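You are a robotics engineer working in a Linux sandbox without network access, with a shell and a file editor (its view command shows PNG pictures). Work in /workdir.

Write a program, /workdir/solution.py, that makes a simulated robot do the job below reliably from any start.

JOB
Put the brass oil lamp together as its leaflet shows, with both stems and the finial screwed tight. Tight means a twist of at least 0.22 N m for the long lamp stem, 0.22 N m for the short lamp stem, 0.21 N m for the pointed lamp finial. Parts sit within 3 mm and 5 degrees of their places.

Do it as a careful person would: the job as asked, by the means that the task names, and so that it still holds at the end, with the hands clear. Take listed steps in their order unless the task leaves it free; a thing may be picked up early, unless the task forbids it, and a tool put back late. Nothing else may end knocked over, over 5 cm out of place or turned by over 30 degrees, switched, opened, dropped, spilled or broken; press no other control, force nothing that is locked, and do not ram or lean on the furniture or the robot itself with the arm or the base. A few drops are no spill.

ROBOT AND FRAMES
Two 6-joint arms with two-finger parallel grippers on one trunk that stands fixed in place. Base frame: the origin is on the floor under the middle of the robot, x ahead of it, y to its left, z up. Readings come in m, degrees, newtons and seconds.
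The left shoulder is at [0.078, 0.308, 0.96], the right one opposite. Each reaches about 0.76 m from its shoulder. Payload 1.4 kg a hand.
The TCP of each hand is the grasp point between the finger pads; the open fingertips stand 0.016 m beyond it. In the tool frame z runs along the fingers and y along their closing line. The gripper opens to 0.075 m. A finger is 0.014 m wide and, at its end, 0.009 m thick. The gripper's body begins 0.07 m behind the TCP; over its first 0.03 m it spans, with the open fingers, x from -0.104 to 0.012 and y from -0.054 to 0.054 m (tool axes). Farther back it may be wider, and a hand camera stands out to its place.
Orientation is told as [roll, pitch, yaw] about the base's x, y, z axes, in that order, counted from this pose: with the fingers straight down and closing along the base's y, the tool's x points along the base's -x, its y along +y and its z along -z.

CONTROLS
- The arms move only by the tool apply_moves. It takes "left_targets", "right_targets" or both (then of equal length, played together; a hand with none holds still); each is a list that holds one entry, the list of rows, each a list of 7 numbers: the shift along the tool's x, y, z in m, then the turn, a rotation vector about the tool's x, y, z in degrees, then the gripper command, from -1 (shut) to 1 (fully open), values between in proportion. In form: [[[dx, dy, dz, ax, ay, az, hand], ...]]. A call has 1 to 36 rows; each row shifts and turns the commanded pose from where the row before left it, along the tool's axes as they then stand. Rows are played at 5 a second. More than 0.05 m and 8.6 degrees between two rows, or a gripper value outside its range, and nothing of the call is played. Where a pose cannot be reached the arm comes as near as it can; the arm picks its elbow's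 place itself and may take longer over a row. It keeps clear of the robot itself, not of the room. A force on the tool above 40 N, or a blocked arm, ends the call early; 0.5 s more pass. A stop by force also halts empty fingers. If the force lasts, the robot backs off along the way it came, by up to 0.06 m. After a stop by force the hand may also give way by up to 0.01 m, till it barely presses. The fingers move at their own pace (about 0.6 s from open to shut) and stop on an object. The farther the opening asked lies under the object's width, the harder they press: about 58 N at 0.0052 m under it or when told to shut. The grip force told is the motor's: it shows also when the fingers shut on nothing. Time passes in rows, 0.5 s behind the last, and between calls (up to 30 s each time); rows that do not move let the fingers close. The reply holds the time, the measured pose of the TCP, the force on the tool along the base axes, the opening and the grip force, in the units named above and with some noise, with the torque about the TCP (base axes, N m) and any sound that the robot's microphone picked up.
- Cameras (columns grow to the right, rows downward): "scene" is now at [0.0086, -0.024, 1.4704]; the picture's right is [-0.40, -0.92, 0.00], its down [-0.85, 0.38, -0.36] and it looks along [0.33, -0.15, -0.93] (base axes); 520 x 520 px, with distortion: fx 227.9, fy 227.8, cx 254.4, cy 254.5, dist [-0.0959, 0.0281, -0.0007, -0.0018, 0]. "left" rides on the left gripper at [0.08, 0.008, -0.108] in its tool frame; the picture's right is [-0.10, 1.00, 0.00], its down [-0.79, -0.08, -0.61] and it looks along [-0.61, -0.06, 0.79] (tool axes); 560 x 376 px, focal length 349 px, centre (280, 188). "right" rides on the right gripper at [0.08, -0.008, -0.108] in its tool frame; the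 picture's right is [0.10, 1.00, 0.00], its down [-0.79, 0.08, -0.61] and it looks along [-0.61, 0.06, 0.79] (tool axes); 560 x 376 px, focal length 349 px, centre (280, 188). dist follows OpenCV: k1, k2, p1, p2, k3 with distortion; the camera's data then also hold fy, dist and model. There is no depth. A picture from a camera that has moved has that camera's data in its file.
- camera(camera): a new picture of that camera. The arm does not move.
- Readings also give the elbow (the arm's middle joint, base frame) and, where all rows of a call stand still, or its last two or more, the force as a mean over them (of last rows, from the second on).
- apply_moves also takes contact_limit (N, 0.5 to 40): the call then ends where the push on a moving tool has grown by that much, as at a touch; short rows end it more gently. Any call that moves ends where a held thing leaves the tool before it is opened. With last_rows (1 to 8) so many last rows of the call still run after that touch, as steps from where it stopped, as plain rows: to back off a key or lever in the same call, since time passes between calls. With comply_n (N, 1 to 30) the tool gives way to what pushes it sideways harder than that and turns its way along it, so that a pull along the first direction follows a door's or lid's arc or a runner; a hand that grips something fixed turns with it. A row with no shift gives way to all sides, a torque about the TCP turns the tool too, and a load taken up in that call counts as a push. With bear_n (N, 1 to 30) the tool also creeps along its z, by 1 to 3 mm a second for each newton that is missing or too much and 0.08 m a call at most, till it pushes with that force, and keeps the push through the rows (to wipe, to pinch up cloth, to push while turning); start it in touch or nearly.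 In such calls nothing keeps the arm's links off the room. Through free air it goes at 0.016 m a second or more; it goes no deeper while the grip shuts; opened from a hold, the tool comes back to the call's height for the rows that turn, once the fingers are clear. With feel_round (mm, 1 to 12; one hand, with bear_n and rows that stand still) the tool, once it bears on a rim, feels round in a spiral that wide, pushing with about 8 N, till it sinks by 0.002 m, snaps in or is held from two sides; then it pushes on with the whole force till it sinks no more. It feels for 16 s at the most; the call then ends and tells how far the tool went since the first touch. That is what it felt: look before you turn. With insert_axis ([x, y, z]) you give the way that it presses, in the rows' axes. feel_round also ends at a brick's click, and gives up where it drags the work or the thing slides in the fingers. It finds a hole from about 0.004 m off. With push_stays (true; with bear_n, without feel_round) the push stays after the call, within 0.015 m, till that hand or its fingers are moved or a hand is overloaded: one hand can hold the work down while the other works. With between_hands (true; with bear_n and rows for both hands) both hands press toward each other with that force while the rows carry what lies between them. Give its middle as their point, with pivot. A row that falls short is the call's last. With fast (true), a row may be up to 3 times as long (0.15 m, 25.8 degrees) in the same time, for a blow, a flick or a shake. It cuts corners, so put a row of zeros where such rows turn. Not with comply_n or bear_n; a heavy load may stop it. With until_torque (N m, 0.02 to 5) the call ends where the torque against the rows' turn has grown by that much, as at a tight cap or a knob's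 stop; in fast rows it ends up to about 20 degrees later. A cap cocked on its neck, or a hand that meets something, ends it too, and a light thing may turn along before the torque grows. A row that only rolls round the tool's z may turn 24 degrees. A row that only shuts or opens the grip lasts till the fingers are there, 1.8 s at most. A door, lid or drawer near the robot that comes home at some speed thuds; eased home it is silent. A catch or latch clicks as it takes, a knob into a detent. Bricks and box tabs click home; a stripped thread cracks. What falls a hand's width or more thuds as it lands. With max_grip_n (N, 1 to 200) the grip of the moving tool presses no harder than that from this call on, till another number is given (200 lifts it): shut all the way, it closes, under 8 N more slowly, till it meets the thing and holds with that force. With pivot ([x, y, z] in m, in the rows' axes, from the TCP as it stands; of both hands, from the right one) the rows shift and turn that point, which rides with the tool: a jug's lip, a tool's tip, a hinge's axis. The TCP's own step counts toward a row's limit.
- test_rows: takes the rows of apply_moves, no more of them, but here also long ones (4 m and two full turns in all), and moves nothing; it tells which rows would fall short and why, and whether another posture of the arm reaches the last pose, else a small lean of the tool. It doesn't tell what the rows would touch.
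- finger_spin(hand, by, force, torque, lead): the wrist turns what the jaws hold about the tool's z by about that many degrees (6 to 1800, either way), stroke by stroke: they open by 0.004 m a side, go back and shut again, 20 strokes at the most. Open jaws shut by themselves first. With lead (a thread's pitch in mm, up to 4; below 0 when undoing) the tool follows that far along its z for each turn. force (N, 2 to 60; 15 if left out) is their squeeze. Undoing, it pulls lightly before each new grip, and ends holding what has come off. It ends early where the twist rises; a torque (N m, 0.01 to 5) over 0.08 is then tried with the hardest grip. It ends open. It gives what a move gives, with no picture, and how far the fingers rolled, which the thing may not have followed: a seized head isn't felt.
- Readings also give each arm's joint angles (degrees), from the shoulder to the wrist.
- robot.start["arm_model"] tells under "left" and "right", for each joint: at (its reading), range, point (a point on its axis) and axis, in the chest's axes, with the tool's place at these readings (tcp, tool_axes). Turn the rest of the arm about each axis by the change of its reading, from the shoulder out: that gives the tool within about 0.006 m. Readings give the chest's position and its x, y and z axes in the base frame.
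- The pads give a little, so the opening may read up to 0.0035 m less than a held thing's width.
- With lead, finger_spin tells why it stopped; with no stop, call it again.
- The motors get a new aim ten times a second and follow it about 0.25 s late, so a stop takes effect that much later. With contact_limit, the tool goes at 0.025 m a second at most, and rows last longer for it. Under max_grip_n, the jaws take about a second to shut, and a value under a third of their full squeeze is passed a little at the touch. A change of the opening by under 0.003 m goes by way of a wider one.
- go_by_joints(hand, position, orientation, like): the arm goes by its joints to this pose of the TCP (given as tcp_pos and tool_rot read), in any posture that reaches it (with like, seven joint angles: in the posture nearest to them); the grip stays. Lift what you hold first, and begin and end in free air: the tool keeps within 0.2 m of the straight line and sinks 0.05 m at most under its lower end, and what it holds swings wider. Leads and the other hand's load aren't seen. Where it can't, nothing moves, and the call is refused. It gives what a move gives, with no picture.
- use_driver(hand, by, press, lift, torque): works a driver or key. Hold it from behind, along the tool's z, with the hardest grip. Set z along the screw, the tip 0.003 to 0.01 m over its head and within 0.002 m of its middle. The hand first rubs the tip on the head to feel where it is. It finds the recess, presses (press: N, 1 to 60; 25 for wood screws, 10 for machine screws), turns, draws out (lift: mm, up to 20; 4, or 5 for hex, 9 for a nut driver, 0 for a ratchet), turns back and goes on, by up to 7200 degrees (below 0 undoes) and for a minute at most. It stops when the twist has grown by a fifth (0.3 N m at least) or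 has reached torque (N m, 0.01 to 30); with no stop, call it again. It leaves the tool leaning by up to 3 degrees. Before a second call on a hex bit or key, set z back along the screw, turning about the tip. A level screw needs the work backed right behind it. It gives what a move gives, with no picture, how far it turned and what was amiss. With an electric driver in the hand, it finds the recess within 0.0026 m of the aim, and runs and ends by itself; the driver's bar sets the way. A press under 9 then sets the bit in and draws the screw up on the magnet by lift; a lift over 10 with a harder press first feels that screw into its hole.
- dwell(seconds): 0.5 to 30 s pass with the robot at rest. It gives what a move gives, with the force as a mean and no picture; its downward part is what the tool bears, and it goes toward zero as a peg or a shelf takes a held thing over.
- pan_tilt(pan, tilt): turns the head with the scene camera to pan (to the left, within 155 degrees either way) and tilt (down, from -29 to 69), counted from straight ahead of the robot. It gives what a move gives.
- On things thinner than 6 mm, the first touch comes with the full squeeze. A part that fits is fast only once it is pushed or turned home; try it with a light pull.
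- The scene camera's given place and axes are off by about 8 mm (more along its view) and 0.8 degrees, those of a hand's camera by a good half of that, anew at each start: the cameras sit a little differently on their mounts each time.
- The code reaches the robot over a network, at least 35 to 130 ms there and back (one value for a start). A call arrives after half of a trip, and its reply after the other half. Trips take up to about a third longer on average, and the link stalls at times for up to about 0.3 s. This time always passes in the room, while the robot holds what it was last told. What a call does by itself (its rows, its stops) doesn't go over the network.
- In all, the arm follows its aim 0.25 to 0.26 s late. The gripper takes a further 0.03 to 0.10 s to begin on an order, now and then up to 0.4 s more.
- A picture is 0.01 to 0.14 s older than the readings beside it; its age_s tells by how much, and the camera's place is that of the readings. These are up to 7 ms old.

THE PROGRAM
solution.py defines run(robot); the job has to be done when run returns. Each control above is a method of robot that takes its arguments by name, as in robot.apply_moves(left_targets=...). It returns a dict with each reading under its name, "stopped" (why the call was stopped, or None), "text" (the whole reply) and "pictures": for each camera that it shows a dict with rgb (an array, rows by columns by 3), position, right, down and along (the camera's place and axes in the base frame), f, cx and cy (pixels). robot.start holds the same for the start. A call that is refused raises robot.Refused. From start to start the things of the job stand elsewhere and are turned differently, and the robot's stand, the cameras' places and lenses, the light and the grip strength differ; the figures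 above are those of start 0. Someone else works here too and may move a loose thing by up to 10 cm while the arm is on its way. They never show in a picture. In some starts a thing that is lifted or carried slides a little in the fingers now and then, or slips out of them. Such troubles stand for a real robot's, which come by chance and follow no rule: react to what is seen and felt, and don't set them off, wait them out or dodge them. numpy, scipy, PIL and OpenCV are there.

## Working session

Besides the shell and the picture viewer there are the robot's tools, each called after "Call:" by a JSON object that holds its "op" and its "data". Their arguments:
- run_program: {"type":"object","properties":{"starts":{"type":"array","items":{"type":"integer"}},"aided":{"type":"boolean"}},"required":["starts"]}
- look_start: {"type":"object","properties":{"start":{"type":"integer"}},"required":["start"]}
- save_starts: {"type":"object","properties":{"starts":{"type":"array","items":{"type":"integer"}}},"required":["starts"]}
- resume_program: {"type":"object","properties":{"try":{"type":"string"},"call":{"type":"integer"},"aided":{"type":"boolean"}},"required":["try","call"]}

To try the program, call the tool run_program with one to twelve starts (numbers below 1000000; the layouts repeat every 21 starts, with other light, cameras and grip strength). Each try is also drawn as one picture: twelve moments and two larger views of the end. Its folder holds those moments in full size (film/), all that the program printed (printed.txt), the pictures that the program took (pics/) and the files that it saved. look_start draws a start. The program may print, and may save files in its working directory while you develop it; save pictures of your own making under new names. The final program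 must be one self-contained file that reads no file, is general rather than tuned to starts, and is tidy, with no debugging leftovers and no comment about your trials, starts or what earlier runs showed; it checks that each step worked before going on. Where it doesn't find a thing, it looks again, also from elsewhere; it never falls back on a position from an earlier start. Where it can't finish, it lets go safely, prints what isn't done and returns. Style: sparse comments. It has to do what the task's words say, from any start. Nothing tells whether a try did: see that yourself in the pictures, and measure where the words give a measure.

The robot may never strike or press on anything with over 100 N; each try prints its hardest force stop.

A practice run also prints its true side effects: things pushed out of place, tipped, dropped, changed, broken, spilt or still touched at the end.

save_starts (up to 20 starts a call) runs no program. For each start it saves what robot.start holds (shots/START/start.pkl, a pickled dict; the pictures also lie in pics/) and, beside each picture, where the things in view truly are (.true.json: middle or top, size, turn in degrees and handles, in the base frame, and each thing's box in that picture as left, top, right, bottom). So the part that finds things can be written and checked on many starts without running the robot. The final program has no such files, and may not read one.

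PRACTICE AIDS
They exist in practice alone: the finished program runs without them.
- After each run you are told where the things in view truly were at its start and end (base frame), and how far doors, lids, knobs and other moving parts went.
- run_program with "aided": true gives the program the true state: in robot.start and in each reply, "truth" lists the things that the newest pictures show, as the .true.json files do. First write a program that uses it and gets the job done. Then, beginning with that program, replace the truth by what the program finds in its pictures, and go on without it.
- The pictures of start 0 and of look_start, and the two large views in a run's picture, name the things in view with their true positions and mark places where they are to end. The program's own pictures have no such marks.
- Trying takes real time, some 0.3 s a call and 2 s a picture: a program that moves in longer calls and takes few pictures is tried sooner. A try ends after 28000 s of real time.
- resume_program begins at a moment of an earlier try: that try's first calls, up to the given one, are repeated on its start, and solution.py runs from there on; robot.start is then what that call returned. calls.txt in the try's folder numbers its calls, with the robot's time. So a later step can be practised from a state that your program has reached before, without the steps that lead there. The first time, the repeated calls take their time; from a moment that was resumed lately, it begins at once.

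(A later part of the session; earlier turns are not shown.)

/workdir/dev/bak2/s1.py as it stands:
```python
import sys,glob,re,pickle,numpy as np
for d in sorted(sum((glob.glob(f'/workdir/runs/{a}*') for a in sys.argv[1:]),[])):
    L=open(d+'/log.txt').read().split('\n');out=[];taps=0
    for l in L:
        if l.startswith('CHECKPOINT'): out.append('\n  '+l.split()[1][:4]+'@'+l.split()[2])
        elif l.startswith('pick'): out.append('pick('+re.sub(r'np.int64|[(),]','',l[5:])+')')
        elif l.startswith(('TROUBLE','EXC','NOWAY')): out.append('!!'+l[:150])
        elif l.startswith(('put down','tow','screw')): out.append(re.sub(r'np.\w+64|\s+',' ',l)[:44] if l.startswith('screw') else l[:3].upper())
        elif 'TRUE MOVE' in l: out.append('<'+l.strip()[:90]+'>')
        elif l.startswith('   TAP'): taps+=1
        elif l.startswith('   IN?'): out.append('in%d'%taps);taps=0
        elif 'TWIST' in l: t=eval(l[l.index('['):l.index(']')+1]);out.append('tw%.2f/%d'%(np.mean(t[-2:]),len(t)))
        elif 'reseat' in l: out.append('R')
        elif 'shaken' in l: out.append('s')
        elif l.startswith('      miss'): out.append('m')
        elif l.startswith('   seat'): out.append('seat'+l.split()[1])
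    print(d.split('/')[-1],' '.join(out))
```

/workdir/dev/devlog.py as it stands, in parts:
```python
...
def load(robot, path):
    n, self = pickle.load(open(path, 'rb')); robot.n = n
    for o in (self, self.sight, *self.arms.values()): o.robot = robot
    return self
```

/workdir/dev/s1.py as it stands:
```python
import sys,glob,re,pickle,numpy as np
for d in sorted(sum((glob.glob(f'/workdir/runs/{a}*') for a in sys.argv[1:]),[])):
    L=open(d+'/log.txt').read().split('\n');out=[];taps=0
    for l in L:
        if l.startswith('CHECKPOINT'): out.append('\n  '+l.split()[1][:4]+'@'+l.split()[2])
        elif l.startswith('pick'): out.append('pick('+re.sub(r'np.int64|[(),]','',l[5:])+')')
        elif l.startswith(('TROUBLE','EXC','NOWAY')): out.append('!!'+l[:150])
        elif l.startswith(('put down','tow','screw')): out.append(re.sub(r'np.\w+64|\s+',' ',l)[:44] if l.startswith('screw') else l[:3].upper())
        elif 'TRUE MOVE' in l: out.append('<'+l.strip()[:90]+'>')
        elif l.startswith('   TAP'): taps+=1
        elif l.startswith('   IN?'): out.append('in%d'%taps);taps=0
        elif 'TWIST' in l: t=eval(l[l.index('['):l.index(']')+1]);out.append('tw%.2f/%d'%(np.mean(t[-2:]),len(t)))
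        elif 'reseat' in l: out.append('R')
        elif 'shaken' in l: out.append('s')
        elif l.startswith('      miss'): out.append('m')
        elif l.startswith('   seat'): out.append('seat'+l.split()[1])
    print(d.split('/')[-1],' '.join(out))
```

Call:
{"op": "run_program", "data": {"starts": [15,18,11,2,7,6], "aided": true}}

```text
start 15: the program ran to its end; ended at 96 s after 51 calls; force stops 0; side effects: none; picture: runs/027_start15/film.png
truly, at the start (base frame, m): lamp foot middle [0.554, -0.174, 0.773], turned 70.0 degrees; round drip dish middle [0.779, -0.136, 0.744], turned -44.0 degrees; ribbed lamp bead middle [0.372, -0.032, 0.745], turned 54.0 degrees; spouted oil dish middle [0.713, -0.29, 0.745], turned -35.0 degrees; long lamp stem middle [0.438, 0.087, 0.79], turned -92.0 degrees; short lamp stem middle [0.708, -0.033, 0.777], turned -72.0 degrees; pointed lamp finial middle [0.466, -0.053, 0.762], turned 121.0 degrees; red sweet box right inner wall middle [0.327, 0.126, 0.731], turned to 0.0 degrees (shut 90.0, open 0.0); red sweet box right front ear middle [0.206, 0.119, 0.731], turned to -0.0 degrees (shut 90.0, open 0.0); red sweet box right wall top middle [0.302, 0.151, 0.731], turned to 0.0 degrees (shut 90.0, open 0.0); red sweet box right outer wall middle [0.276, 0.176, 0.731], turned to -0.0 degrees (shut 90.0, open 0.0); red sweet box right back ear middle [0.333, 0.247, 0.731], turned to 0.0 degrees (shut 90.0, open 0.0); red sweet box front wall middle [0.123, 0.201, 0.731], turned to 0.0 degrees (shut 90.0, open 0.0); red sweet box middle [0.187, 0.265, 0.731], turned -45.0 degrees; red sweet box back wall middle [0.252, 0.33, 0.731], turned to -0.0 degrees (shut 90.0, open 0.0); red sweet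 box right lid wing middle [0.391, 0.319, 0.731], turned to 0.0 degrees (shut 90.0, open 0.0)
truly, at the end (base frame, m): lamp foot middle [0.554, -0.174, 0.773], turned 70.0 degrees; round drip dish middle [0.702, -0.133, 0.744], turned -42.0 degrees; ribbed lamp bead middle [0.372, -0.032, 0.745], turned 54.0 degrees; spouted oil dish middle [0.713, -0.29, 0.745], turned -35.0 degrees; long lamp stem middle [0.438, 0.087, 0.79], turned -92.0 degrees; short lamp stem middle [0.708, -0.033, 0.777], turned -72.0 degrees; pointed lamp finial middle [0.466, -0.053, 0.762], turned 121.0 degrees; red sweet box left lid wing middle [0.241, 0.469, 0.731], turned to 0.0 degrees (shut 90.0, open 0.0); red sweet box left back ear middle [0.169, 0.411, 0.731], turned to 0.0 degrees (shut 90.0, open 0.0); red sweet box lid middle [0.316, 0.393, 0.731], turned to -0.0 degrees (shut 90.0, open 0.0); red sweet box back wall middle [0.252, 0.33, 0.731], turned to -0.0 degrees (shut 90.0, open 0.0); fennel candy box middle [0.028, 0.587, 0.739], turned -40.0 degrees; red sweet box tuck flap middle [0.377, 0.454, 0.731], turned to -0.0 degrees (shut 90.0, open 0.0); leaflet middle [0.809, 0.095, 0.863], turned -45.0 degrees; red sweet box middle [0.187, 0.265, 0.731], turned -45.0 degrees; coconut fudge bar middle [-0.042, 0.516, 0.738], turned -44.0 degrees
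truly, parts that move: red sweet box right inner wall turns from 90 (shut) to 0 (open) degrees: 0 at the start, 0 to 0 on the way, 0 at the end; red sweet box right front ear turns from 90 (shut) to 0 (open) degrees: -0 at the start, -0 to -0 on the way, -0 at the end; red sweet box right wall top turns from 90 (shut) to 0 (open) degrees: 0 at the start, 0 to 0 on the way, 0 at the end; red sweet box right outer wall turns from 90 (shut) to 0 (open) degrees: -0 at the start, -0 to -0 on the way, -0 at the end; red sweet box right back ear turns from 90 (shut) to 0 (open) degrees: 0 at the start, 0 to 0 on the way, 0 at the end; red sweet box front wall turns from 90 (shut) to 0 (open) degrees: 0 at the start, 0 to 0 on the way, 0 at the end; red sweet box back wall turns from 90 (shut) to 0 (open) degrees: -0 at the start, -0 to -0 on the way, -0 at the end; red sweet box right lid wing turns from 90 (shut) to 0 (open) degrees: 0 at the start, 0 to 0 on the way, 0 at the end
EXC Lost('the drip dish is out of reach')

start 18: the program ran to its end; ended at 1110 s after 627 calls; force stops 0; side effects: none; picture: runs/027_start18/film.png
truly, at the start (base frame, m): lamp foot middle [0.416, 0.135, 0.773], turned 41.0 degrees; round drip dish middle [0.65, -0.126, 0.744], turned -37.0 degrees; ribbed lamp bead middle [0.555, -0.034, 0.745], turned 133.0 degrees; spouted oil dish middle [0.546, -0.261, 0.745], turned 48.0 degrees; long lamp stem middle [0.381, -0.002, 0.79], turned 108.0 degrees; short lamp stem middle [0.515, 0.044, 0.777], turned -56.0 degrees; pointed lamp finial middle [0.423, -0.061, 0.762], turned 0.0 degrees; red sweet box right inner wall middle [0.221, 0.161, 0.731], turned to 0.0 degrees (shut 90.0, open 0.0); red sweet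 box right back ear middle [0.227, 0.282, 0.731], turned to 0.0 degrees (shut 90.0, open 0.0); red sweet box right wall top middle [0.196, 0.186, 0.731], turned to 0.0 degrees (shut 90.0, open 0.0); red sweet box right lid wing middle [0.285, 0.354, 0.731], turned to 0.0 degrees (shut 90.0, open 0.0); red sweet box right outer wall middle [0.17, 0.211, 0.731], turned to -0.0 degrees (shut 90.0, open 0.0); leaflet middle [0.651, 0.173, 0.863], turned -42.0 degrees; red sweet box back wall middle [0.146, 0.365, 0.731], turned to -0.0 degrees (shut 90.0, open 0.0); red sweet box lid middle [0.21, 0.429, 0.731], turned to -0.0 degrees (shut 90.0, open 0.0); red sweet box tuck flap middle [0.27, 0.49, 0.731], turned to -0.0 degrees (shut 90.0, open 0.0)
truly, at the end (base frame, m): lamp foot middle [0.418, 0.131, 0.773], turned 36.0 degrees; round drip dish middle [0.418, 0.13, 0.79], turned -10.0 degrees; ribbed lamp bead middle [0.419, 0.131, 0.897], turned 144.0 degrees; spouted oil dish middle [0.422, 0.13, 0.979], turned 80.0 degrees; long lamp stem middle [0.418, 0.131, 0.864], turned -90.0 degrees; short lamp stem middle [0.418, 0.131, 0.959], turned 120.0 degrees; pointed lamp finial middle [0.418, 0.131, 1.026], turned -15.0 degrees; red sweet box left lid wing middle [0.135, 0.504, 0.731], turned to 0.0 degrees (shut 90.0, open 0.0); red sweet box lid middle [0.21, 0.429, 0.731], turned to -0.0 degrees (shut 90.0, open 0.0); red sweet box tuck flap middle [0.27, 0.49, 0.731], turned to -0.0 degrees (shut 90.0, open 0.0); red sweet box back wall middle [0.146, 0.365, 0.731], turned to -0.0 degrees (shut 90.0, open 0.0); red sweet box right lid wing middle [0.285, 0.354, 0.731], turned to 0.0 degrees (shut 90.0, open 0.0); red sweet box right back ear middle [0.227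, 0.282, 0.731], turned to 0.0 degrees (shut 90.0, open 0.0); red sweet box left inner wall middle [-0.058, 0.44, 0.731], turned to 0.0 degrees (shut 90.0, open 0.0); red sweet box right outer wall middle [0.17, 0.211, 0.731], turned to -0.0 degrees (shut 90.0, open 0.0); fennel candy box middle [-0.078, 0.622, 0.739], turned -40.0 degrees
truly, parts that move: red sweet box right inner wall turns from 90 (shut) to 0 (open) degrees: 0 at the start, 0 to 0 on the way, 0 at the end; red sweet box right back ear turns from 90 (shut) to 0 (open) degrees: 0 at the start, 0 to 0 on the way, 0 at the end; red sweet box right wall top turns from 90 (shut) to 0 (open) degrees: 0 at the start, 0 to 0 on the way, 0 at the end; red sweet box right lid wing turns from 90 (shut) to 0 (open) degrees: 0 at the start, 0 to 0 on the way, 0 at the end; red sweet box right outer wall turns from 90 (shut) to 0 (open) degrees: -0 at the start, -0 to -0 on the way, -0 at the end; red sweet box back wall turns from 90 (shut) to 0 (open) degrees: -0 at the start, -0 to -0 on the way, -0 at the end; red sweet box lid turns from 90 (shut) to 0 (open) degrees: -0 at the start, -0 to -0 on the way, -0 at the end; red sweet box tuck flap turns from 90 (shut) to 0 (open) degrees: -0 at the start, -0 to -0 on the way, -0 at the end
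DONE t=1110

start 11: the program ran to its end; ended at 1037 s after 547 calls; force stops 0; side effects: none; picture: runs/027_start11/film.png
truly, at the start (base frame, m): lamp foot middle [0.459, -0.011, 0.773], turned -179.0 degrees; round drip dish middle [0.732, -0.054, 0.744], turned -46.0 degrees; ribbed lamp bead middle [0.362, 0.094, 0.745], turned 30.0 degrees; spouted oil dish middle [0.638, -0.168, 0.745], turned -148.0 degrees; long lamp stem middle [0.503, 0.208, 0.79], turned -178.0 degrees; short lamp stem middle [0.583, 0.125, 0.777], turned -22.0 degrees; pointed lamp finial middle [0.512, -0.157, 0.762], turned -39.0 degrees; red sweet box right inner wall middle [0.291, 0.232, 0.731], turned to 0.0 degrees (shut 90.0, open 0.0); red sweet box right wall top middle [0.266, 0.257, 0.731], turned to 0.0 degrees (shut 90.0, open 0.0); red sweet box right outer wall middle [0.241, 0.282, 0.731], turned to -0.0 degrees (shut 90.0, open 0.0); red sweet box right back ear middle [0.298, 0.353, 0.731], turned to 0.0 degrees (shut 90.0, open 0.0); red sweet box right front ear middle [0.17, 0.225, 0.731], turned to -0.0 degrees (shut 90.0, open 0.0); red sweet box right lid wing middle [0.356, 0.425, 0.731], turned to 0.0 degrees (shut 90.0, open 0.0); red sweet box middle [0.152, 0.371, 0.731], turned -45.0 degrees; red sweet box back wall middle [0.217, 0.436, 0.731], turned to -0.0 degrees (shut 90.0, open 0.0); leaflet middle [0.719, 0.237, 0.863], turned -47.0 degrees
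truly, at the end (base frame, m): lamp foot middle [0.459, -0.011, 0.773], turned -179.0 degrees; round drip dish middle [0.459, -0.011, 0.79], turned -37.0 degrees; ribbed lamp bead middle [0.459, -0.011, 0.897], turned 26.0 degrees; spouted oil dish middle [0.454, -0.009, 0.979], turned -125.0 degrees; long lamp stem middle [0.459, -0.011, 0.864], turned -43.0 degrees; short lamp stem middle [0.459, -0.011, 0.959], turned 114.0 degrees; pointed lamp finial middle [0.459, -0.011, 1.026], turned -85.0 degrees; red sweet box left back ear middle [0.134, 0.517, 0.731], turned to 0.0 degrees (shut 90.0, open 0.0); red sweet box back wall middle [0.217, 0.436, 0.731], turned to -0.0 degrees (shut 90.0, open 0.0); red sweet box left lid wing middle [0.206, 0.575, 0.731], turned to 0.0 degrees (shut 90.0, open 0.0); red sweet box lid middle [0.28, 0.5, 0.731], turned to -0.0 degrees (shut 90.0, open 0.0); red sweet box middle [0.152, 0.371, 0.731], turned -45.0 degrees; red sweet box left inner wall middle [0.013, 0.511, 0.731], turned to 0.0 degrees (shut 90.0, open 0.0); red sweet box tuck flap middle [0.341, 0.56, 0.731], turned to -0.0 degrees (shut 90.0, open 0.0); red sweet box right back ear middle [0.298, 0.353, 0.731], turned to 0.0 degrees (shut 90.0, open 0.0); red sweet box right lid wing middle [0.356, 0.425, 0.731], turned to 0.0 degrees (shut 90.0, open 0.0)
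truly, parts that move: red sweet box right inner wall turns from 90 (shut) to 0 (open) degrees: 0 at the start, 0 to 0 on the way, 0 at the end; red sweet box right wall top turns from 90 (shut) to 0 (open) degrees: 0 at the start, 0 to 0 on the way, 0 at the end; red sweet box right outer wall turns from 90 (shut) to 0 (open) degrees: -0 at the start, -0 to -0 on the way, -0 at the end; red sweet box right back ear turns from 90 (shut) to 0 (open) degrees: 0 at the start, 0 to 0 on the way, 0 at the end; red sweet box right front ear turns from 90 (shut) to 0 (open) degrees: -0 at the start, -0 to -0 on the way, -0 at the end; red sweet box right lid wing turns from 90 (shut) to 0 (open) degrees: 0 at the start, 0 to 0 on the way, 0 at the end; red sweet box back wall turns from 90 (shut) to 0 (open) degrees: -0 at the start, -0 to -0 on the way, -0 at the end; red sweet box left back ear turns from 90 (shut) to 0 (open) degrees: 0 at the start, 0 to 0 on the way, 0 at the end
trouble: finial there is no free way for the arm
DONE t=652

start 2: the program ran to its end; ended at 953 s after 546 calls; force stops 0; side effects: none; picture: runs/027_start2/film.png
truly, at the start (base frame, m): lamp foot middle [0.422, -0.088, 0.773], turned -65.0 degrees; round drip dish middle [0.684, -0.139, 0.744], turned 27.0 degrees; ribbed lamp bead middle [0.485, 0.064, 0.745], turned -74.0 degrees; spouted oil dish middle [0.507, -0.258, 0.745], turned -19.0 degrees; long lamp stem middle [0.532, -0.016, 0.79], turned 154.0 degrees; short lamp stem middle [0.276, -0.026, 0.777], turned -75.0 degrees; pointed lamp finial middle [0.329, 0.068, 0.762], turned 130.0 degrees; red sweet box right inner wall middle [0.221, 0.161, 0.731], turned to 0.0 degrees (shut 90.0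, open 0.0); red sweet box right wall top middle [0.196, 0.186, 0.731], turned to 0.0 degrees (shut 90.0, open 0.0); red sweet box right outer wall middle [0.17, 0.211, 0.731], turned to -0.0 degrees (shut 90.0, open 0.0); red sweet box right back ear middle [0.227, 0.282, 0.731], turned to 0.0 degrees (shut 90.0, open 0.0); red sweet box right lid wing middle [0.285, 0.354, 0.731], turned to 0.0 degrees (shut 90.0, open 0.0); red sweet box back wall middle [0.146, 0.365, 0.731], turned to -0.0 degrees (shut 90.0, open 0.0); red sweet box lid middle [0.21, 0.429, 0.731], turned to -0.0 degrees (shut 90.0, open 0.0); leaflet middle [0.687, 0.15, 0.863], turned -44.0 degrees
truly, at the end (base frame, m): lamp foot middle [0.422, -0.088, 0.773], turned -66.0 degrees; round drip dish middle [0.421, -0.089, 0.79], turned 30.0 degrees; ribbed lamp bead middle [0.423, -0.088, 0.897], turned -87.0 degrees; spouted oil dish middle [0.422, -0.093, 0.979], turned -2.0 degrees; long lamp stem middle [0.422, -0.088, 0.864], turned -44.0 degrees; short lamp stem middle [0.422, -0.088, 0.959], turned 47.0 degrees; pointed lamp finial middle [0.422, -0.088, 1.026], turned 85.0 degrees; red sweet box left lid wing middle [0.135, 0.504, 0.731], turned to 0.0 degrees (shut 90.0, open 0.0); red sweet box lid middle [0.21, 0.429, 0.731], turned to -0.0 degrees (shut 90.0, open 0.0); red sweet box tuck flap middle [0.271, 0.49, 0.731], turned to -0.0 degrees (shut 90.0, open 0.0); red sweet box back wall middle [0.146, 0.365, 0.731], turned to -0.0 degrees (shut 90.0, open 0.0); red sweet box right lid wing middle [0.285, 0.354, 0.731], turned to 0.0 degrees (shut 90.0, open 0.0); red sweet box right back ear middle [0.227, 0.282, 0.731], turned to 0.0 degrees (shut 90.0, open 0.0); red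 sweet box left inner wall middle [-0.058, 0.44, 0.731], turned to 0.0 degrees (shut 90.0, open 0.0); fennel candy box middle [-0.078, 0.622, 0.739], turned -40.0 degrees; red sweet box right outer wall middle [0.17, 0.211, 0.731], turned to -0.0 degrees (shut 90.0, open 0.0)
truly, parts that move: red sweet box right inner wall turns from 90 (shut) to 0 (open) degrees: 0 at the start, 0 to 0 on the way, 0 at the end; red sweet box right wall top turns from 90 (shut) to 0 (open) degrees: 0 at the start, 0 to 0 on the way, 0 at the end; red sweet box right outer wall turns from 90 (shut) to 0 (open) degrees: -0 at the start, -0 to -0 on the way, -0 at the end; red sweet box right back ear turns from 90 (shut) to 0 (open) degrees: 0 at the start, 0 to 0 on the way, 0 at the end; red sweet box right lid wing turns from 90 (shut) to 0 (open) degrees: 0 at the start, 0 to 0 on the way, 0 at the end; red sweet box back wall turns from 90 (shut) to 0 (open) degrees: -0 at the start, -0 to -0 on the way, -0 at the end; red sweet box lid turns from 90 (shut) to 0 (open) degrees: -0 at the start, -0 to -0 on the way, -0 at the end; red sweet box tuck flap turns from 90 (shut) to 0 (open) degrees: -0 at the start, -0 to -0 on the way, -0 at the end
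DONE t=953

start 7: the program ran to its end; ended at 1067 s after 580 calls; force stops 0; side effects: none; picture: runs/027_start7/film.png
truly, at the start (base frame, m): lamp foot middle [0.467, 0.007, 0.773], turned -45.0 degrees; round drip dish middle [0.655, -0.037, 0.744], turned -43.0 degrees; ribbed lamp bead middle [0.357, 0.224, 0.745], turned -21.0 degrees; spouted oil dish middle [0.533, -0.145, 0.745], turned -2.0 degrees; long lamp stem middle [0.34, 0.024, 0.79], turned -28.0 degrees; short lamp stem middle [0.548, 0.116, 0.777], turned -85.0 degrees; pointed lamp finial middle [0.43, 0.271, 0.762], turned 147.0 degrees; red sweet box right inner wall middle [0.256, 0.267, 0.731], turned to 0.0 degrees (shut 90.0, open 0.0); red sweet box right wall top middle [0.231, 0.292, 0.731], turned to 0.0 degrees (shut 90.0, open 0.0); red sweet box right back ear middle [0.263, 0.388, 0.731], turned to 0.0 degrees (shut 90.0, open 0.0); red sweet box right outer wall middle [0.206, 0.318, 0.731], turned to -0.0 degrees (shut 90.0, open 0.0); red sweet box right lid wing middle [0.32, 0.46, 0.731], turned to 0.0 degrees (shut 90.0, open 0.0); red sweet box back wall middle [0.181, 0.471, 0.731], turned to -0.0 degrees (shut 90.0, open 0.0); red sweet box middle [0.117, 0.407, 0.731], turned -45.0 degrees; red sweet box lid middle [0.245, 0.535, 0.731], turned to -0.0 degrees (shut 90.0, open 0.0); leaflet middle [0.661, 0.301, 0.863], turned -41.0 degrees
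truly, at the end (base frame, m): lamp foot middle [0.467, 0.007, 0.773], turned -46.0 degrees; round drip dish middle [0.466, 0.007, 0.79], turned -33.0 degrees; ribbed lamp bead middle [0.467, 0.007, 0.897], turned -51.0 degrees; spouted oil dish middle [0.468, 0.003, 0.979], turned 9.0 degrees; long lamp stem middle [0.467, 0.007, 0.864], turned 120.0 degrees; short lamp stem middle [0.467, 0.007, 0.959], turned 104.0 degrees; pointed lamp finial middle [0.467, 0.007, 1.026], turned 98.0 degrees; red sweet box back wall middle [0.181, 0.471, 0.731], turned to -0.0 degrees (shut 90.0, open 0.0); red sweet box lid middle [0.245, 0.535, 0.731], turned to -0.0 degrees (shut 90.0, open 0.0); red sweet box middle [0.117, 0.407, 0.731], turned -45.0 degrees; red sweet box left lid wing middle [0.17, 0.61, 0.731], turned to 0.0 degrees (shut 90.0, open 0.0); red sweet box right back ear middle [0.263, 0.388, 0.731], turned to 0.0 degrees (shut 90.0, open 0.0); red sweet box right lid wing middle [0.32, 0.46, 0.731], turned to 0.0 degrees (shut 90.0, open 0.0); red sweet box left outer wall middle [0.027, 0.496, 0.731], turned to -0.0 degrees (shut 90.0, open 0.0); red sweet box tuck flap middle [0.306, 0.596, 0.731], turned to -0.0 degrees (shut 90.0, open 0.0); red sweet box right outer wall middle [0.206, 0.318, 0.731], turned to -0.0 degrees (shut 90.0, open 0.0)
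truly, parts that move: red sweet box right inner wall turns from 90 (shut) to 0 (open) degrees: 0 at the start, 0 to 0 on the way, 0 at the end; red sweet box right wall top turns from 90 (shut) to 0 (open) degrees: 0 at the start, 0 to 0 on the way, 0 at the end; red sweet box right back ear turns from 90 (shut) to 0 (open) degrees: 0 at the start, 0 to 0 on the way, 0 at the end; red sweet box right outer wall turns from 90 (shut) to 0 (open) degrees: -0 at the start, -0 to -0 on the way, -0 at the end; red sweet box right lid wing turns from 90 (shut) to 0 (open) degrees: 0 at the start, 0 to 0 on the way, 0 at the end; red sweet box back wall turns from 90 (shut) to 0 (open) degrees: -0 at the start, -0 to -0 on the way, -0 at the end; red sweet box lid turns from 90 (shut) to 0 (open) degrees: -0 at the start, -0 to -0 on the way, -0 at the end; red sweet box left back ear turns from 90 (shut) to 0 (open) degrees: 0 at the start, 0 to 0 on the way, 0 at the end
DONE t=1067

start 6: the program ran to its end; ended at 1057 s after 629 calls; force stops 0; side effects: none; picture: runs/027_start6/film.png
truly, at the start (base frame, m): lamp foot middle [0.483, -0.103, 0.773], turned -126.0 degrees; round drip dish middle [0.671, -0.162, 0.744], turned -50.0 degrees; ribbed lamp bead middle [0.494, 0.088, 0.745], turned -156.0 degrees; spouted oil dish middle [0.578, -0.305, 0.745], turned -77.0 degrees; long lamp stem middle [0.307, -0.054, 0.79], turned 43.0 degrees; short lamp stem middle [0.418, -0.002, 0.777], turned 156.0 degrees; pointed lamp finial middle [0.343, -0.128, 0.762], turned -64.0 degrees; red sweet box right inner wall middle [0.256, 0.126, 0.731], turned to 0.0 degrees (shut 90.0, open 0.0); red sweet box right wall top middle [0.231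, 0.151, 0.731], turned to 0.0 degrees (shut 90.0, open 0.0); red sweet box right outer wall middle [0.206, 0.176, 0.731], turned to -0.0 degrees (shut 90.0, open 0.0); red sweet box right back ear middle [0.263, 0.247, 0.731], turned to 0.0 degrees (shut 90.0, open 0.0); red sweet box middle [0.117, 0.265, 0.731], turned -45.0 degrees; red sweet box right lid wing middle [0.32, 0.319, 0.731], turned to 0.0 degrees (shut 90.0, open 0.0); red sweet box back wall middle [0.181, 0.33, 0.731], turned to -0.0 degrees (shut 90.0, open 0.0); red sweet box lid middle [0.245, 0.394, 0.731], turned to -0.0 degrees (shut 90.0, open 0.0)
truly, at the end (base frame, m): lamp foot middle [0.483, -0.103, 0.773], turned -126.0 degrees; round drip dish middle [0.483, -0.102, 0.79], turned -38.0 degrees; ribbed lamp bead middle [0.483, -0.103, 0.897], turned -162.0 degrees; spouted oil dish middle [0.48, -0.105, 0.979], turned -54.0 degrees; long lamp stem middle [0.483, -0.103, 0.864], turned -172.0 degrees; short lamp stem middle [0.483, -0.103, 0.959], turned -47.0 degrees; pointed lamp finial middle [0.483, -0.103, 1.026], turned -96.0 degrees; red sweet box left lid wing middle [0.17, 0.469, 0.731], turned to 0.0 degrees (shut 90.0, open 0.0); red sweet box lid middle [0.245, 0.394, 0.731], turned to -0.0 degrees (shut 90.0, open 0.0); red sweet box tuck flap middle [0.306, 0.454, 0.731], turned to -0.0 degrees (shut 90.0, open 0.0); red sweet box back wall middle [0.181, 0.33, 0.731], turned to -0.0 degrees (shut 90.0, open 0.0); fennel candy box middle [-0.043, 0.587, 0.739], turned -40.0 degrees; leaflet middle [0.059, 0.773, 0.863], turned -45.0 degrees; red sweet box right lid wing middle [0.32, 0.319, 0.731], turned to 0.0 degrees (shut 90.0, open 0.0); red sweet box middle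 [0.117, 0.265, 0.731], turned -45.0 degrees; red sweet box right back ear middle [0.263, 0.247, 0.731], turned to 0.0 degrees (shut 90.0, open 0.0)
truly, parts that move: red sweet box right inner wall turns from 90 (shut) to 0 (open) degrees: 0 at the start, 0 to 0 on the way, 0 at the end; red sweet box right wall top turns from 90 (shut) to 0 (open) degrees: 0 at the start, 0 to 0 on the way, 0 at the end; red sweet box right outer wall turns from 90 (shut) to 0 (open) degrees: -0 at the start, -0 to -0 on the way, -0 at the end; red sweet box right back ear turns from 90 (shut) to 0 (open) degrees: 0 at the start, 0 to 0 on the way, 0 at the end; red sweet box right lid wing turns from 90 (shut) to 0 (open) degrees: 0 at the start, 0 to 0 on the way, 0 at the end; red sweet box back wall turns from 90 (shut) to 0 (open) degrees: -0 at the start, -0 to -0 on the way, -0 at the end; red sweet box lid turns from 90 (shut) to 0 (open) degrees: -0 at the start, -0 to -0 on the way, -0 at the end; red sweet box left lid wing turns from 90 (shut) to 0 (open) degrees: 0 at the start, 0 to 0 on the way, 0 at the end
trouble: finial the arm fell short
DONE t=1057
```

```bash
cd /workdir/dev && python3 s1.py 027 | cut -c1-520; sed -n '/CHECKPOINT drip/,$p' /workdir/runs/027_start15/log.txt | cut -c1-230; grep -h -B3 -A3 "TROUBLE\|CATCH" /workdir/runs/027_start6/log.txt /workdir/runs/027_start11/log.txt | cut -c1-230
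```

```text
027_start11 
  drip@19 TOW <[30] TRUE MOVE round drip dish [0.733, -0.054, 0.744] [0.674, -0.03, 0.744] 0> pick(drip dish right 0 45) m R in1 seat-0.3 
  long@57 pick(long stem left 0 25) in1 screw left 35 26.763272003286993 -103.236727 tw0.47/5 seat-1.0 
  bead@172 pick(bead left 0 25) in1 seat-0.6 
  shor@198 pick(short stem left 0 25) in8 screw left 45 21.836128639200183 -98.1638713 tw0.41/7 seat-1.4 
  oil@321 pick(oil dish right 0 30) in5 seat-0.1 
  fini@359 pick(finial left 30 45) !!NOWAY [30.1 32.7] 332 [[ 59.7 -12.6 101.4  78.1  -0.9   5.5] !!NOWAY [30.1 32.7] 352 [[ 59.7 -12.6 101.4  78.1  -0.9   5.5] !!TROUBLE there is no free way for the arm pick(finial left 30 45) !!NOWAY [30.1 32.7] 314 [[ 59.7 -12.6 101.4  78.1  -0.9   5.5] m in3 screw left 50 16.975396813014612 -93.0246031 tw0.41/12 seat-0.1
027_start15 
  drip@19 TOW <[32] TRUE MOVE round drip dish [0.786, -0.136, 0.744] [0.707, -0.128, 0.744] 0> TOW !!EXC Lost('the drip dish is out of reach') [('run', 1826), ('main', 1820), ('build', 1757), ('mount', 1742), ('fetch', 1693), ('make_way', 1686)] 
  exc@51
027_start18 
  drip@19 pick(drip dish right 0 35) in1 seat-0.5 
  long@44 pick(long stem right 0 30) in3 screw right 50 110.75337551933714 -9.2466244 tw0.44/5 seat-0.2 
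  bead@165 pick(bead right 0 35) in1 seat0.3 
  shor@190 pick(short stem right -10 40) in1 screw right 55 105.64683247187482 -4.3531675 tw0.44/6 seat-0.2 
  oil@322 pick(oil dish right 0 45) in26 m seat1.1 
  fini@405 pick(finial right 0 45) in1 screw right 60 100.49154680099498 0.49154680 tw0.39/22 seat-1.2
027_start2 <[14] TRUE MOVE round drip dish [0.684, -0.139, 0.744] [0.659, -0.098, 0.744] 0> m <[16] TRUE MOVE round drip dish [0.657, -0.094, 0.744] [0.645, -0.073, 0.744] 0> m 
  drip@19 pick(drip dish right 0 35) in1 seat-1.0 
  long@47 pick(long stem right 0 25) in1 screw right 35 96.43323037062663 -33.5667696 tw0.44/4 seat-1.1 
  bead@154 pick(bead right 0 25) in1 seat-0.2 
  shor@181 pick(short stem right 15 25) in1 screw right 35 96.18844642352663 -33.8115535 tw0.41/5 seat-0.9 
  oil@286 pick(oil dish right 0 25) in26 s seat-2.3 
  fini@368 pick(finial right 0 25) in1 screw right 40 86.36876506407872 -23.6312349 tw0.39/9 seat-1.0
027_start6 
  drip@19 pick(drip dish right 0 35) in13 seat-0.7 
  long@78 pick(long stem right 0 25) in6 screw right 35 90.7205240349478 -39.27947596 tw0.43/5 seat-0.3 
  bead@193 pick(bead right -15 25) in2 seat0.5 
  shor@225 pick(short stem right -10 25) in1 screw right 35 85.49406203208959 -34.5059379 tw0.40/9 seat-0.1 
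  oil@353 pick(oil dish right 0 25) in5 seat1.5 
  fini@388 pick(finial right 0 25) in9 screw right 45 80.66220967948658 -29.3377903 !!TROUBLE the arm fell short screw right 45 80.556956581143 -29.443043418 tw0.39/6 seat0.2
027_start7 
  drip@19 pick(drip dish right 0 40) in2 seat-0.7 
  long@47 pick(long stem right 0 25) in2 screw right 35 102.00040881158873 -27.999591 tw0.43/6 seat-0.6 
  bead@151 pick(bead right 0 30) in1 seat0.3 
  shor@177 pick(short stem right -35 45) in5 screw right 45 97.0873394464098 -22.91266055 tw0.40/7 seat-0.5 
  oil@300 pick(oil dish right 0 35) m in18 seat0.3 
  fini@368 pick(finial right 0 50) in6 screw right 45 87.05147954157022 -12.9485204 tw0.40/20 seat0.0
CHECKPOINT drip 19
[20] look scene [0.7 0.1 0.3] [-0.   0.1 -0.1] drip 0.92/69 long 0.78/36 bead 0.87/19 shor 0.84/12 oil  0.89/21 
[21] look scene [0.3 0.2 0.3] [-0.   0.1 -0. ] drip 0.92/69 long 0.81/36 bead 0.88/19 shor 0.68/12 oil  0.90/22 
tow [ 707.4 -124.2  745.5] [-89.3  11.   -0. ] 13.004725521107394 45.0
[24] look right [0.4 0.4 1.1] [ 0.1 -0.2 -0. ] drip 0.82/184 
[26] look right [0.3 0.1 0.9] [ 0.  -0.2 -0. ] drip 0.84/194 
[31] pressed t=67 tcp [ 716.8 -122.8  752.4] aim- [ -6.1  -1.2 -10.3] [-0.3  1.6 -0.1] F [-10.6  -1.6  11.1] M [0.14, -0.07, 0.05] op 0.0 g 9.6
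  [32] TRUE MOVE round drip dish [0.786, -0.136, 0.744] [0.707, -0.128, 0.744] 0
[32] towed t=71 tcp [ 634.2 -112.9  754.9] aim- [-12.7  -0.2 -12.8] [ 0.   3.6 -0.1] F [6.7 1.1 2.9] M [0.02, -0.07, 0.02] op 0.0 g 10.8
[34] look right [ 0.7 -2.1 -0.3] [-0.2 -0.1 -0.1] lamp 0.99/160 drip 0.82/176 shor 0.92/156 
      drip dish mid [ 697.2 -125.2  742.9] tilt [0. 0.] True true ([0.702, -0.126, 0.744], -40.0, 0)
[35] look scene [-0.1 -0.4  0.1] [ 0.1 -0.  -0. ] lamp 0.83/19 drip 0.98/11 long 0.79/36 bead 0.87/22 shor 0.81/17 oil  0.93/12 fini 0.97/22 
[36] look scene [-0.1 -0.2 -0.1] [ 0. -0. -0.] lamp 0.86/19 drip 0.97/10 long 0.77/36 bead 0.88/22 shor 0.81/17 oil  0.93/11 fini 0.97/22 
tow [ 696.7 -177.7  749.3] [  2.8 -29.9  -0. ] 15.356614874143245 45.0
[39] look right [0.1 0.  1.8] [-0.2  0.   0.2] drip 0.82/364 shor 0.80/107 
[41] look right [ 0.1 -1.7  3. ] [-0. -0. -0.] lamp 0.98/26 drip 0.84/306 shor 0.74/67 oil  0.97/31 
[46] pressed t=89 tcp [ 701.5 -176.2  752.5] aim- [-3.4 -2.  -6.1] [-0.2  0.6 -0. ] F [-11.4  -2.7   4.4] M [0.03, -0.07, -0.04] op 0.0 g 10.8
[47] towed t=93 tcp [ 710.7 -198.5  757.5] aim- [ -9.7  -9.5 -11.1] [-1.1  2.6 -0.8] F [6.8 4.2 2.8] M [-0.01, -0.01, -0.08] op 0.0 g 10.8
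[49] look right [-1.  -0.6 -0.4] [0.  0.2 0. ] drip 0.89/330 shor 0.80/80 oil  0.95/42 
      drip dish mid [ 699.8 -133.3  742.9] tilt [ 0. -0.] True true ([0.702, -0.133, 0.744], -42.0, 0)
[50] look scene [ 0.1  0.2 -0.4] [-0.  -0.  -0.1] lamp 0.82/64 drip 0.85/66 long 0.80/35 bead 0.88/22 shor 0.81/29 oil  0.61/6 fini 0.97/22 
[51] look scene [ 0.   0.1 -0.3] [ 0. -0. -0.] lamp 0.82/64 drip 0.85/66 long 0.81/35 bead 0.85/22 shor 0.79/29 oil  0.59/6 fini 0.97/22 
EXC Lost('the drip dish is out of reach') [('run', 1826), ('main', 1820), ('build', 1757), ('mount', 1742), ('fetch', 1693), ('make_way', 1686)]
CHECKPOINT exc 51
   IN? [ 1.3  0.6 -4.3] [7.9 2.  5.8] ([0.483, -0.103, 1.033], -77.0, 0)
[429] seated h 6.9 t=685 tcp [ 477.9  -99.  1025.8] aim- [-1.  -0.3 -3.9] [ 0.   0.3 -0.3] F [-6.4 -3.5 -2.6] M [0.25, -0.09, 0.05] op 30.8 g 53.9
screw right 45 80.66220967948658 -29.337790320513413
CATCH UP [-0.4  0.4 -1.   4.2 -0.5  0.9]
TROUBLE the arm fell short
[433] look scene [0.1 0.1 0.1] [-0.  0. -0.] lamp 0.82/33 drip 0.88/66 bead 0.89/12 shor 0.20/6 oil  0.83/31 fini 0.91/18 
screw right 45 80.556956581143 -29.44304341885701
[436] look right [-0.3  0.4 -0.3] [0.1 0.1 0. ] oil  0.90/46 fini 0.88/111 
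--
 [-54.9  52.   60.9  26.3  26.1 -33.2]]
NOWAY [30.1 32.7] 352 [[ 59.7 -12.6 101.4  78.1  -0.9   5.5]
 [-54.9  52.   60.9  26.3  26.1 -33.2]]
TROUBLE there is no free way for the arm
[362] look scene [0.1 0.  0.3] [-0.  0.  0.] lamp 0.86/33 drip 0.88/66 bead 0.83/10 oil  0.74/37 fini 0.95/23 
pick finial left 30 (np.int64(45),)
NOWAY [30.1 32.7] 314 [[ 59.7 -12.6 101.4  78.1  -0.9   5.5]
```

```bash
cd /workdir/dev && sed -n '/CHECKPOINT oil/,/CHECKPOINT fin/p' /workdir/runs/027_start2/log.txt | cut -c1-170 | grep -v "in hand"; sed -n '/CHECKPOINT oil/,/CHECKPOINT fin/p' /workdir/runs/027_start18/log.txt | cut -c1-170 | grep  "TAP\|IN\|seat"
```

```text
CHECKPOINT oil 286
[287] look scene [0.1 0.3 0.2] [-0.  0.  0.] lamp 0.80/31 drip 0.84/59 bead 0.92/11 shor 0.85/11 oil  0.63/29 fini 0.95/22 
pick oil dish right 0 (np.int64(25),)
[290] look right [ 0.2 -0.1 -0.2] [ 0.1  0.1 -0.1] lamp 0.96/39 drip 0.93/56 oil  0.92/90 
[292] look right [-0.  -0.3 -0.2] [ 0.  0. -0.] lamp 0.93/52 oil  0.95/105 
[294] look right [ 0.1  0.  -0. ] [ 0. -0. -0.] oil  0.93/117 
[296] shut t=514 tcp [ 493.9 -253.8  761.9] aim- [-0.3  0.3  1. ] [ 0.   0.1 -0.1] F [-4.6 -0.5  0.9] M [-0.03, -0.09, 0.05] op 30.9 g 58.4
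[298] look right [-0. -0. -0.] [-0. -0. -0.] oil  0.98/136 
[300] look right [-0.  -0.   0.1] [ 0. -0. -0.] shor 0.97/60 oil  0.93/127 
[301] look scene [0.1 0.  0.1] [-0.  0.  0.] lamp 0.83/31 drip 0.87/58 bead 0.94/12 shor 0.87/19 oil  0.69/20 fini 0.95/22 
[305] look right [ 0.3 -0.1 -0.1] [ 0. -0. -0.] shor 0.86/61 oil  0.93/127 
   TAP [-0.3 -0.3  1.9] [ 0.2 -0.2 -1.2] [4.1 1.2 5.6]
   TAP [-0.4  0.1  2.6] [ 0.1  0.6 -1.4] [4.4 1.4 7.4]
   TAP [-0.4 -0.8  1.8] [ 0.1 -0.9 -1.2] [3.1 1.8 5.7]
   TAP [-0.2  0.6  1.2] [ 0.4  0.  -1. ] [4.1 2.2 5.3]
[314] look right [ 0.1 -0.1 -0.1] [-0. -0. -0.] shor 0.84/61 oil  0.93/128 
   TAP [-0.5 -0.1  1.8] [-0.3 -0.3 -1.4] [4.  3.  6.3]
   TAP [ 0.3 -0.2  2. ] [ 1.5  0.1 -1.4] [3.4 1.1 6.4]
   TAP [1.  0.8 0.8] [ 1.2  1.6 -1. ] [4.2 1.9 5. ]
   TAP [-0.7  0.5  2.3] [-0.1 -0.5 -1.1] [4.3 2.5 5.6]
[323] look right [-0.   0.1 -0. ] [ 0.1  0.  -0. ] shor 0.89/60 oil  0.92/127 
   TAP [0.6 1.1 1.6] [ 1.3  0.2 -1. ] [3.9 3.  5.2]
   TAP [-0.3  1.2  2.3] [-0.3  1.4 -0.7] [5.2 1.9 5.8]
   TAP [-0.3 -1.6  1.8] [ 0.2 -0.9 -1. ] [4.3 2.  5.8]
   TAP [1.7 0.7 1.1] [ 1.9  0.2 -1. ] [3.9 2.2 6.8]
[332] look right [-0.1  0.1  0.1] [0.1 0.  0. ] shor 0.87/62 oil  0.92/128 
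   TAP [-1.2  0.4  2.4] [-0.1  0.8 -1. ] [4.1 1.9 5.3]
   TAP [ 1.1 -0.9  1.5] [ 1.9 -0.2 -1.1] [3.6 1.4 6.2]
   TAP [-1.   1.5  2.7] [-0.1  1.2 -0.9] [3.4 3.  6.1]
   TAP [-0.5 -0.9  1.7] [-0.8 -1.5 -0.9] [2.8 2.2 5.8]
[341] look right [ 0.1 -0.1  0. ] [-0. -0. -0.] shor 0.85/60 oil  0.94/128 
   TAP [ 2.2 -0.4  2. ] [ 2.3 -1.7 -1.3] [3.3 2.5 6.2]
   TAP [-1.1  0.2  1.3] [-0.8  0.2 -0.7] [4.5 3.4 4. ]
   TAP [ 0.5 -1.5  1.7] [ 1.1 -1.4 -0.6] [4.2 2.3 4.6]
   TAP [0.6 1.9 3. ] [ 0.3  2.  -1.1] [4.1 1.1 6.8]
[350] look right [-0.1  0.3  0.1] [0.1 0.  0. ] shor 0.88/62 oil  0.93/127 
   TAP [-1.6  1.8  2.7] [-1.8  1.8 -1. ] [4.2 1.9 6.1]
   TAP [ 1.6 -0.6  1.8] [ 1.8 -1.3 -0.9] [2.1 2.1 4.7]
   TAP [0.3 1.4 1.5] [-0.   1.6 -1.1] [-2.1 -3.2 -0.4]
   TAP [-1.  -1.1  2.9] [-0.3 -1.2 -1.3] [3.  1.6 6.7]
[359] look right [ 0.2 -0.1  0.1] [ 0.  -0.1 -0. ] shor 0.87/63 oil  0.94/129 
   TAP [ 2.2 -0.7  2.6] [ 2.5 -1.  -0.9] [5.3 2.2 7.8]
   TAP [-2.   0.1  1.4] [-1.6  0.1 -4.8] [5.  2.7 0.3]
[364] look right [0.1 0.1 0.1] [ 0.1 -0.  -0. ] bead 0.83/10 shor 0.83/57 oil  0.92/118 
   IN? [-2.4  0.4 -8.2] [4.9 2.1 1.6] ([0.421, -0.092, 1.013], -1.0, 0)
[365] seated h -0.8 t=607 tcp [407.  -88.1 995.1] aim- [ 1.3  0.5 -1.2] [ 0.7 -0.1  0.3] F [3.4 2.5 7.4] M [-0.06, 0.18, 0.0] op 30.3 g 57.9
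      shaken
[368] look right [ 0.5  0.2 -2. ] [-0.3  0.2  0.2] bead 0.47/8 oil  0.91/105 
   seat -2.3
CHECKPOINT finial 368
CHECKPOINT oil 322
   TAP [-1.5 -0.6 -0.5] [-1.7 -0.1 -2.2] [4.4 5.9 1.2]
   TAP [-1.2  0.1  2.8] [ 1.9  0.2 -1.3] [4.  6.4 2.6]
   TAP [-0.8 -0.4  0.6] [ 1.1 -0.6 -0.8] [5.2 5.5 2.6]
   TAP [ 0.5 -0.7  2.5] [ 3.1 -0.7 -1. ] [5.6 5.2 3.1]
   TAP [ 0.1 -1.5  2.5] [ 2.3 -1.3 -1.3] [5.1 6.9 4.2]
   TAP [-0.4 -0.8  1.7] [ 1.8 -1.  -1.1] [4.9 6.4 3. ]
   TAP [0.3 0.4 1.9] [ 2.2  0.1 -0.9] [6.  8.1 3.8]
   TAP [-1.2 -0.4  1.3] [-1.4 -0.4 -1.3] [5.4 6.2 2.6]
   TAP [ 1.1 -1.   3.5] [ 3.8 -0.9 -1.4] [4.6 5.7 4. ]
   TAP [-1.1  0.8  1.8] [-0.6  0.2 -1.5] [4.6 5.4 3.7]
   TAP [-0.7 -1.6  1.7] [ 1.1 -1.5 -1.1] [5.  6.5 2.5]
   TAP [1.1 0.6 4. ] [ 4.   0.  -1.5] [4.3 3.9 4.2]
   TAP [-0.9 -1.6  1.6] [ 0.6 -0.8 -1.2] [4.9 4.8 2.3]
   TAP [ 0.3 -1.9  1.8] [ 2.8 -1.7 -1.2] [5.1 5.3 2.9]
   TAP [0.8 1.4 1.8] [ 2.4  1.  -0.9] [5.3 6.6 3.1]
   TAP [-1.1 -1.1  2.4] [-1.  -1.5 -1.9] [3.7 5.1 4.5]
   TAP [ 1.4 -0.6  1. ] [ 3.2 -0.5 -1.1] [4.8 5.4 3.7]
   TAP [-1.2  1.   1.5] [-1.   1.  -1.6] [4.6 5.2 3.3]
   TAP [-0.2 -2.1  1.7] [ 1.9 -2.4 -0.9] [7.1 8.4 3.3]
   TAP [1.4 1.  3.4] [ 3.4  0.4 -1.5] [3.5 4.5 2.5]
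   TAP [-1.7 -1.4  1.2] [-1.1 -0.1 -1.8] [4.6 6.8 2.7]
   TAP [ 1.3 -1.5  1.8] [ 2.6 -1.3 -1.1] [5.3 6.7 2.3]
   TAP [-0.2  0.9  2.7] [ 1.2  1.3 -1.1] [6.1 6.2 2.3]
   TAP [-1.  -2.3  1.5] [-0.4 -2.3 -0.9] [7.8 7.7 3.8]
   TAP [ 1.5 -2.2  5.2] [ 4.2 -1.5 -1. ] [3.7 5.  4.7]
   TAP [-1.9  0.8  1.2] [-1.5  0.7 -3.7] [4.6 5.6 1.1]
   IN? [-2.1  0.  -7.7] [-3.4 -3.1 -5.4] ([0.423, 0.13, 1.014], 87.0, 1)
[400] seated h 31.8 t=685 tcp [ 417.7  133.9 1022.9] aim- [-0.9  5.1 -6.3] [ 0.6 -0.6  0.1] F [-3.6 -4.2 -6.2] M [0.06, -0.03, 0.06] op 30.2 g 56.0
[401] seated h 32.1 t=686 tcp [ 418.7  133.  1023.2] aim- [-1.9  6.  -6.7] [ 0.8 -0.9  0.2] F [-2.8 -3.6 -5.6] M [0.07, -0.08, -0.01] op 30.2 g 55.9
[402] seated h 31.3 t=688 tcp [ 419.2  132.5 1022.4] aim- [-2.3  6.5 -6.7] [ 0.4 -2.1 -0.5] F [-5.6 -4.1 -5.7] M [0.09, -0.04, 0.01] op 30.2 g 56.3
   seat 1.1
CHECKPOINT finial 405
```

```bash
cd /workdir/dev && python3 - <<'E'
import pickle,numpy as np
np.set_printoptions(precision=3,suppress=True,linewidth=200)
c=pickle.load(open('/workdir/runs/027_start6/calls.pkl','rb'))
for m in range(427,434):
    x=c[m-1]
    if x[0]=='apply_moves':
        rows=np.array(x[1]['right_targets'][0]);print(m,len(rows),rows.sum(0),[l for l in x[2]['text'].split('\n') if not l.startswith(('left','chest','head','right_el','right_mo','right_gr'))]);print()
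E
```

```text
427 4 [ 0.001 -0.     0.003 -0.001 -0.002  0.    -4.   ] ['time_s: 683.8', 'right_tcp_pos: [0.4823, -0.0974, 1.029]', 'right_tool_rot: [0.5, -24.7, 18.5]', 'right_force: [7.9, 2.0, 5.8]', 'right_opening: 0.0308', 'right_joint angles: [25.9, 35.4, 0.0, 47.4, 72.7, 92.6, 6.7]', "right joints allow a turn about the tool's z of: [110.0, -130.0]"]

429 2 [ 0.002 -0.001  0.003  0.605  2.03  -0.237 -2.   ] ['time_s: 685.2', 'right_tcp_pos: [0.483, -0.098, 1.0278]', 'right_tool_rot: [0.3, -23.5, 18.6]', 'right_force: [-6.4, -3.5, -2.6]', 'right_opening: 0.0308', 'right_joint angles: [25.8, 37.4, 0.0, 44.0, 75.2, 92.6, 6.6]', "right joints allow a turn about the tool's z of: [110.0, -130.0]"]

430 2 [0.   0.   0.   0.   0.   0.   0.72] ['time_s: 686.4', 'right_tcp_pos: [0.4834, -0.0981, 1.027]', 'right_tool_rot: [0.4, -23.4, 18.3]', 'right_force: [-5.9, -2.9, -3.1]', 'right_mean force: [-6.04, -2.93, -2.43]', 'right_opening: 0.051', 'right_joint angles: [25.7, 37.5, 0.0, 44.0, 75.2, 92.5, 6.8]', "right joints allow a turn about the tool's z of: [110.0, -130.0]"]

431 5 [ 0.009  0.001  0.003  0.902  6.706 -0.393  1.8  ] ['time_s: 687.9', 'right_tcp_pos: [0.4876, -0.0927, 1.0205]', 'right_tool_rot: [-0.3, -20.6, 18.8]', 'right_force: [7.2, 2.5, 0.5]', 'right_opening: 0.051', 'right_joint angles: [26.2, 45.8, 0.0, 30.2, 83.6, 92.9, 7.0]', "right joints allow a turn about the tool's z of: [110.0, -130.0]"]

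432 13 [  0.025  -0.046  -0.092 -28.364 -19.969 -55.984   4.68 ] ['time_s: 691.1', 'right_tcp_pos: [0.4657, -0.1604, 1.0653]', 'right_tool_rot: [7.4, -33.8, 61.5]', 'right_force: [7.0, 0.9, 2.9]', 'right_opening: 0.051', 'right_joint angles: [11.5, 31.7, 0.0, 45.5, 85.6, 59.7, -47.6]', 'right hand out of reach, approached as far as the arm can: row 10 (row 10: joint 4 at its end (1 is at the shoulder); short by 0.007 m and 3.0 degrees)', "right joints allow a turn about the tool's z of: [0.0, -70.0]"]
```

```bash
cd /workdir/dev && cat > s2.py <<'E'
import sys,glob,re,numpy as np
np.set_printoptions(precision=1,suppress=True,linewidth=200)
res={}
for d in sorted(sum((glob.glob(f'/workdir/runs/{a}*') for a in sys.argv[1:]),[])):
    try:L=open(d+'/log.txt').read().split('\n')
    except: continue
    taps=0
    for l in L:
        if l.startswith('CHECKPOINT'): part=l.split()[1]
        elif l.startswith('pick'): lean=re.findall(r'\((\d+)\)',l);arm=l.split('(')[0].split()[-2][0]
        elif l.startswith('   TAP'): taps+=1
        elif l.startswith('   IN?'):
            v=np.array(l[l.index('[')+1:l.index(']')].split(),float);res.setdefault(part,[]).append((d.split('/')[-1].replace('_start',':'),arm,lean[0],taps,v[:2]));taps=0
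for p,r in res.items():
    print(p,'mean',np.mean([x[4] for x in r],0),'sd',np.std([x[4] for x in r],0),'taps mean %.1f max %d'%(np.mean([x[3] for x in r]),max(x[3] for x in r)))
    if len(r)<30: print('    ',' '.join('%s%s/%d%s'%(x[1],x[2],x[3],x[4]) for x in r))
E
python3 s2.py 022 023 024 025 026 027
```

```text
Traceback (most recent call last):
  File "/workdir/dev/s2.py", line 13, in <module>
    v=np.array(l[l.index('[')+1:l.index(']')].split(),float);res.setdefault(part,[]).append((d.split('/')[-1].replace('_start',':'),arm,lean[0],taps,v[:2]));taps=0
                                                                                                                                        ~~~~^^^
IndexError: list index out of range
```

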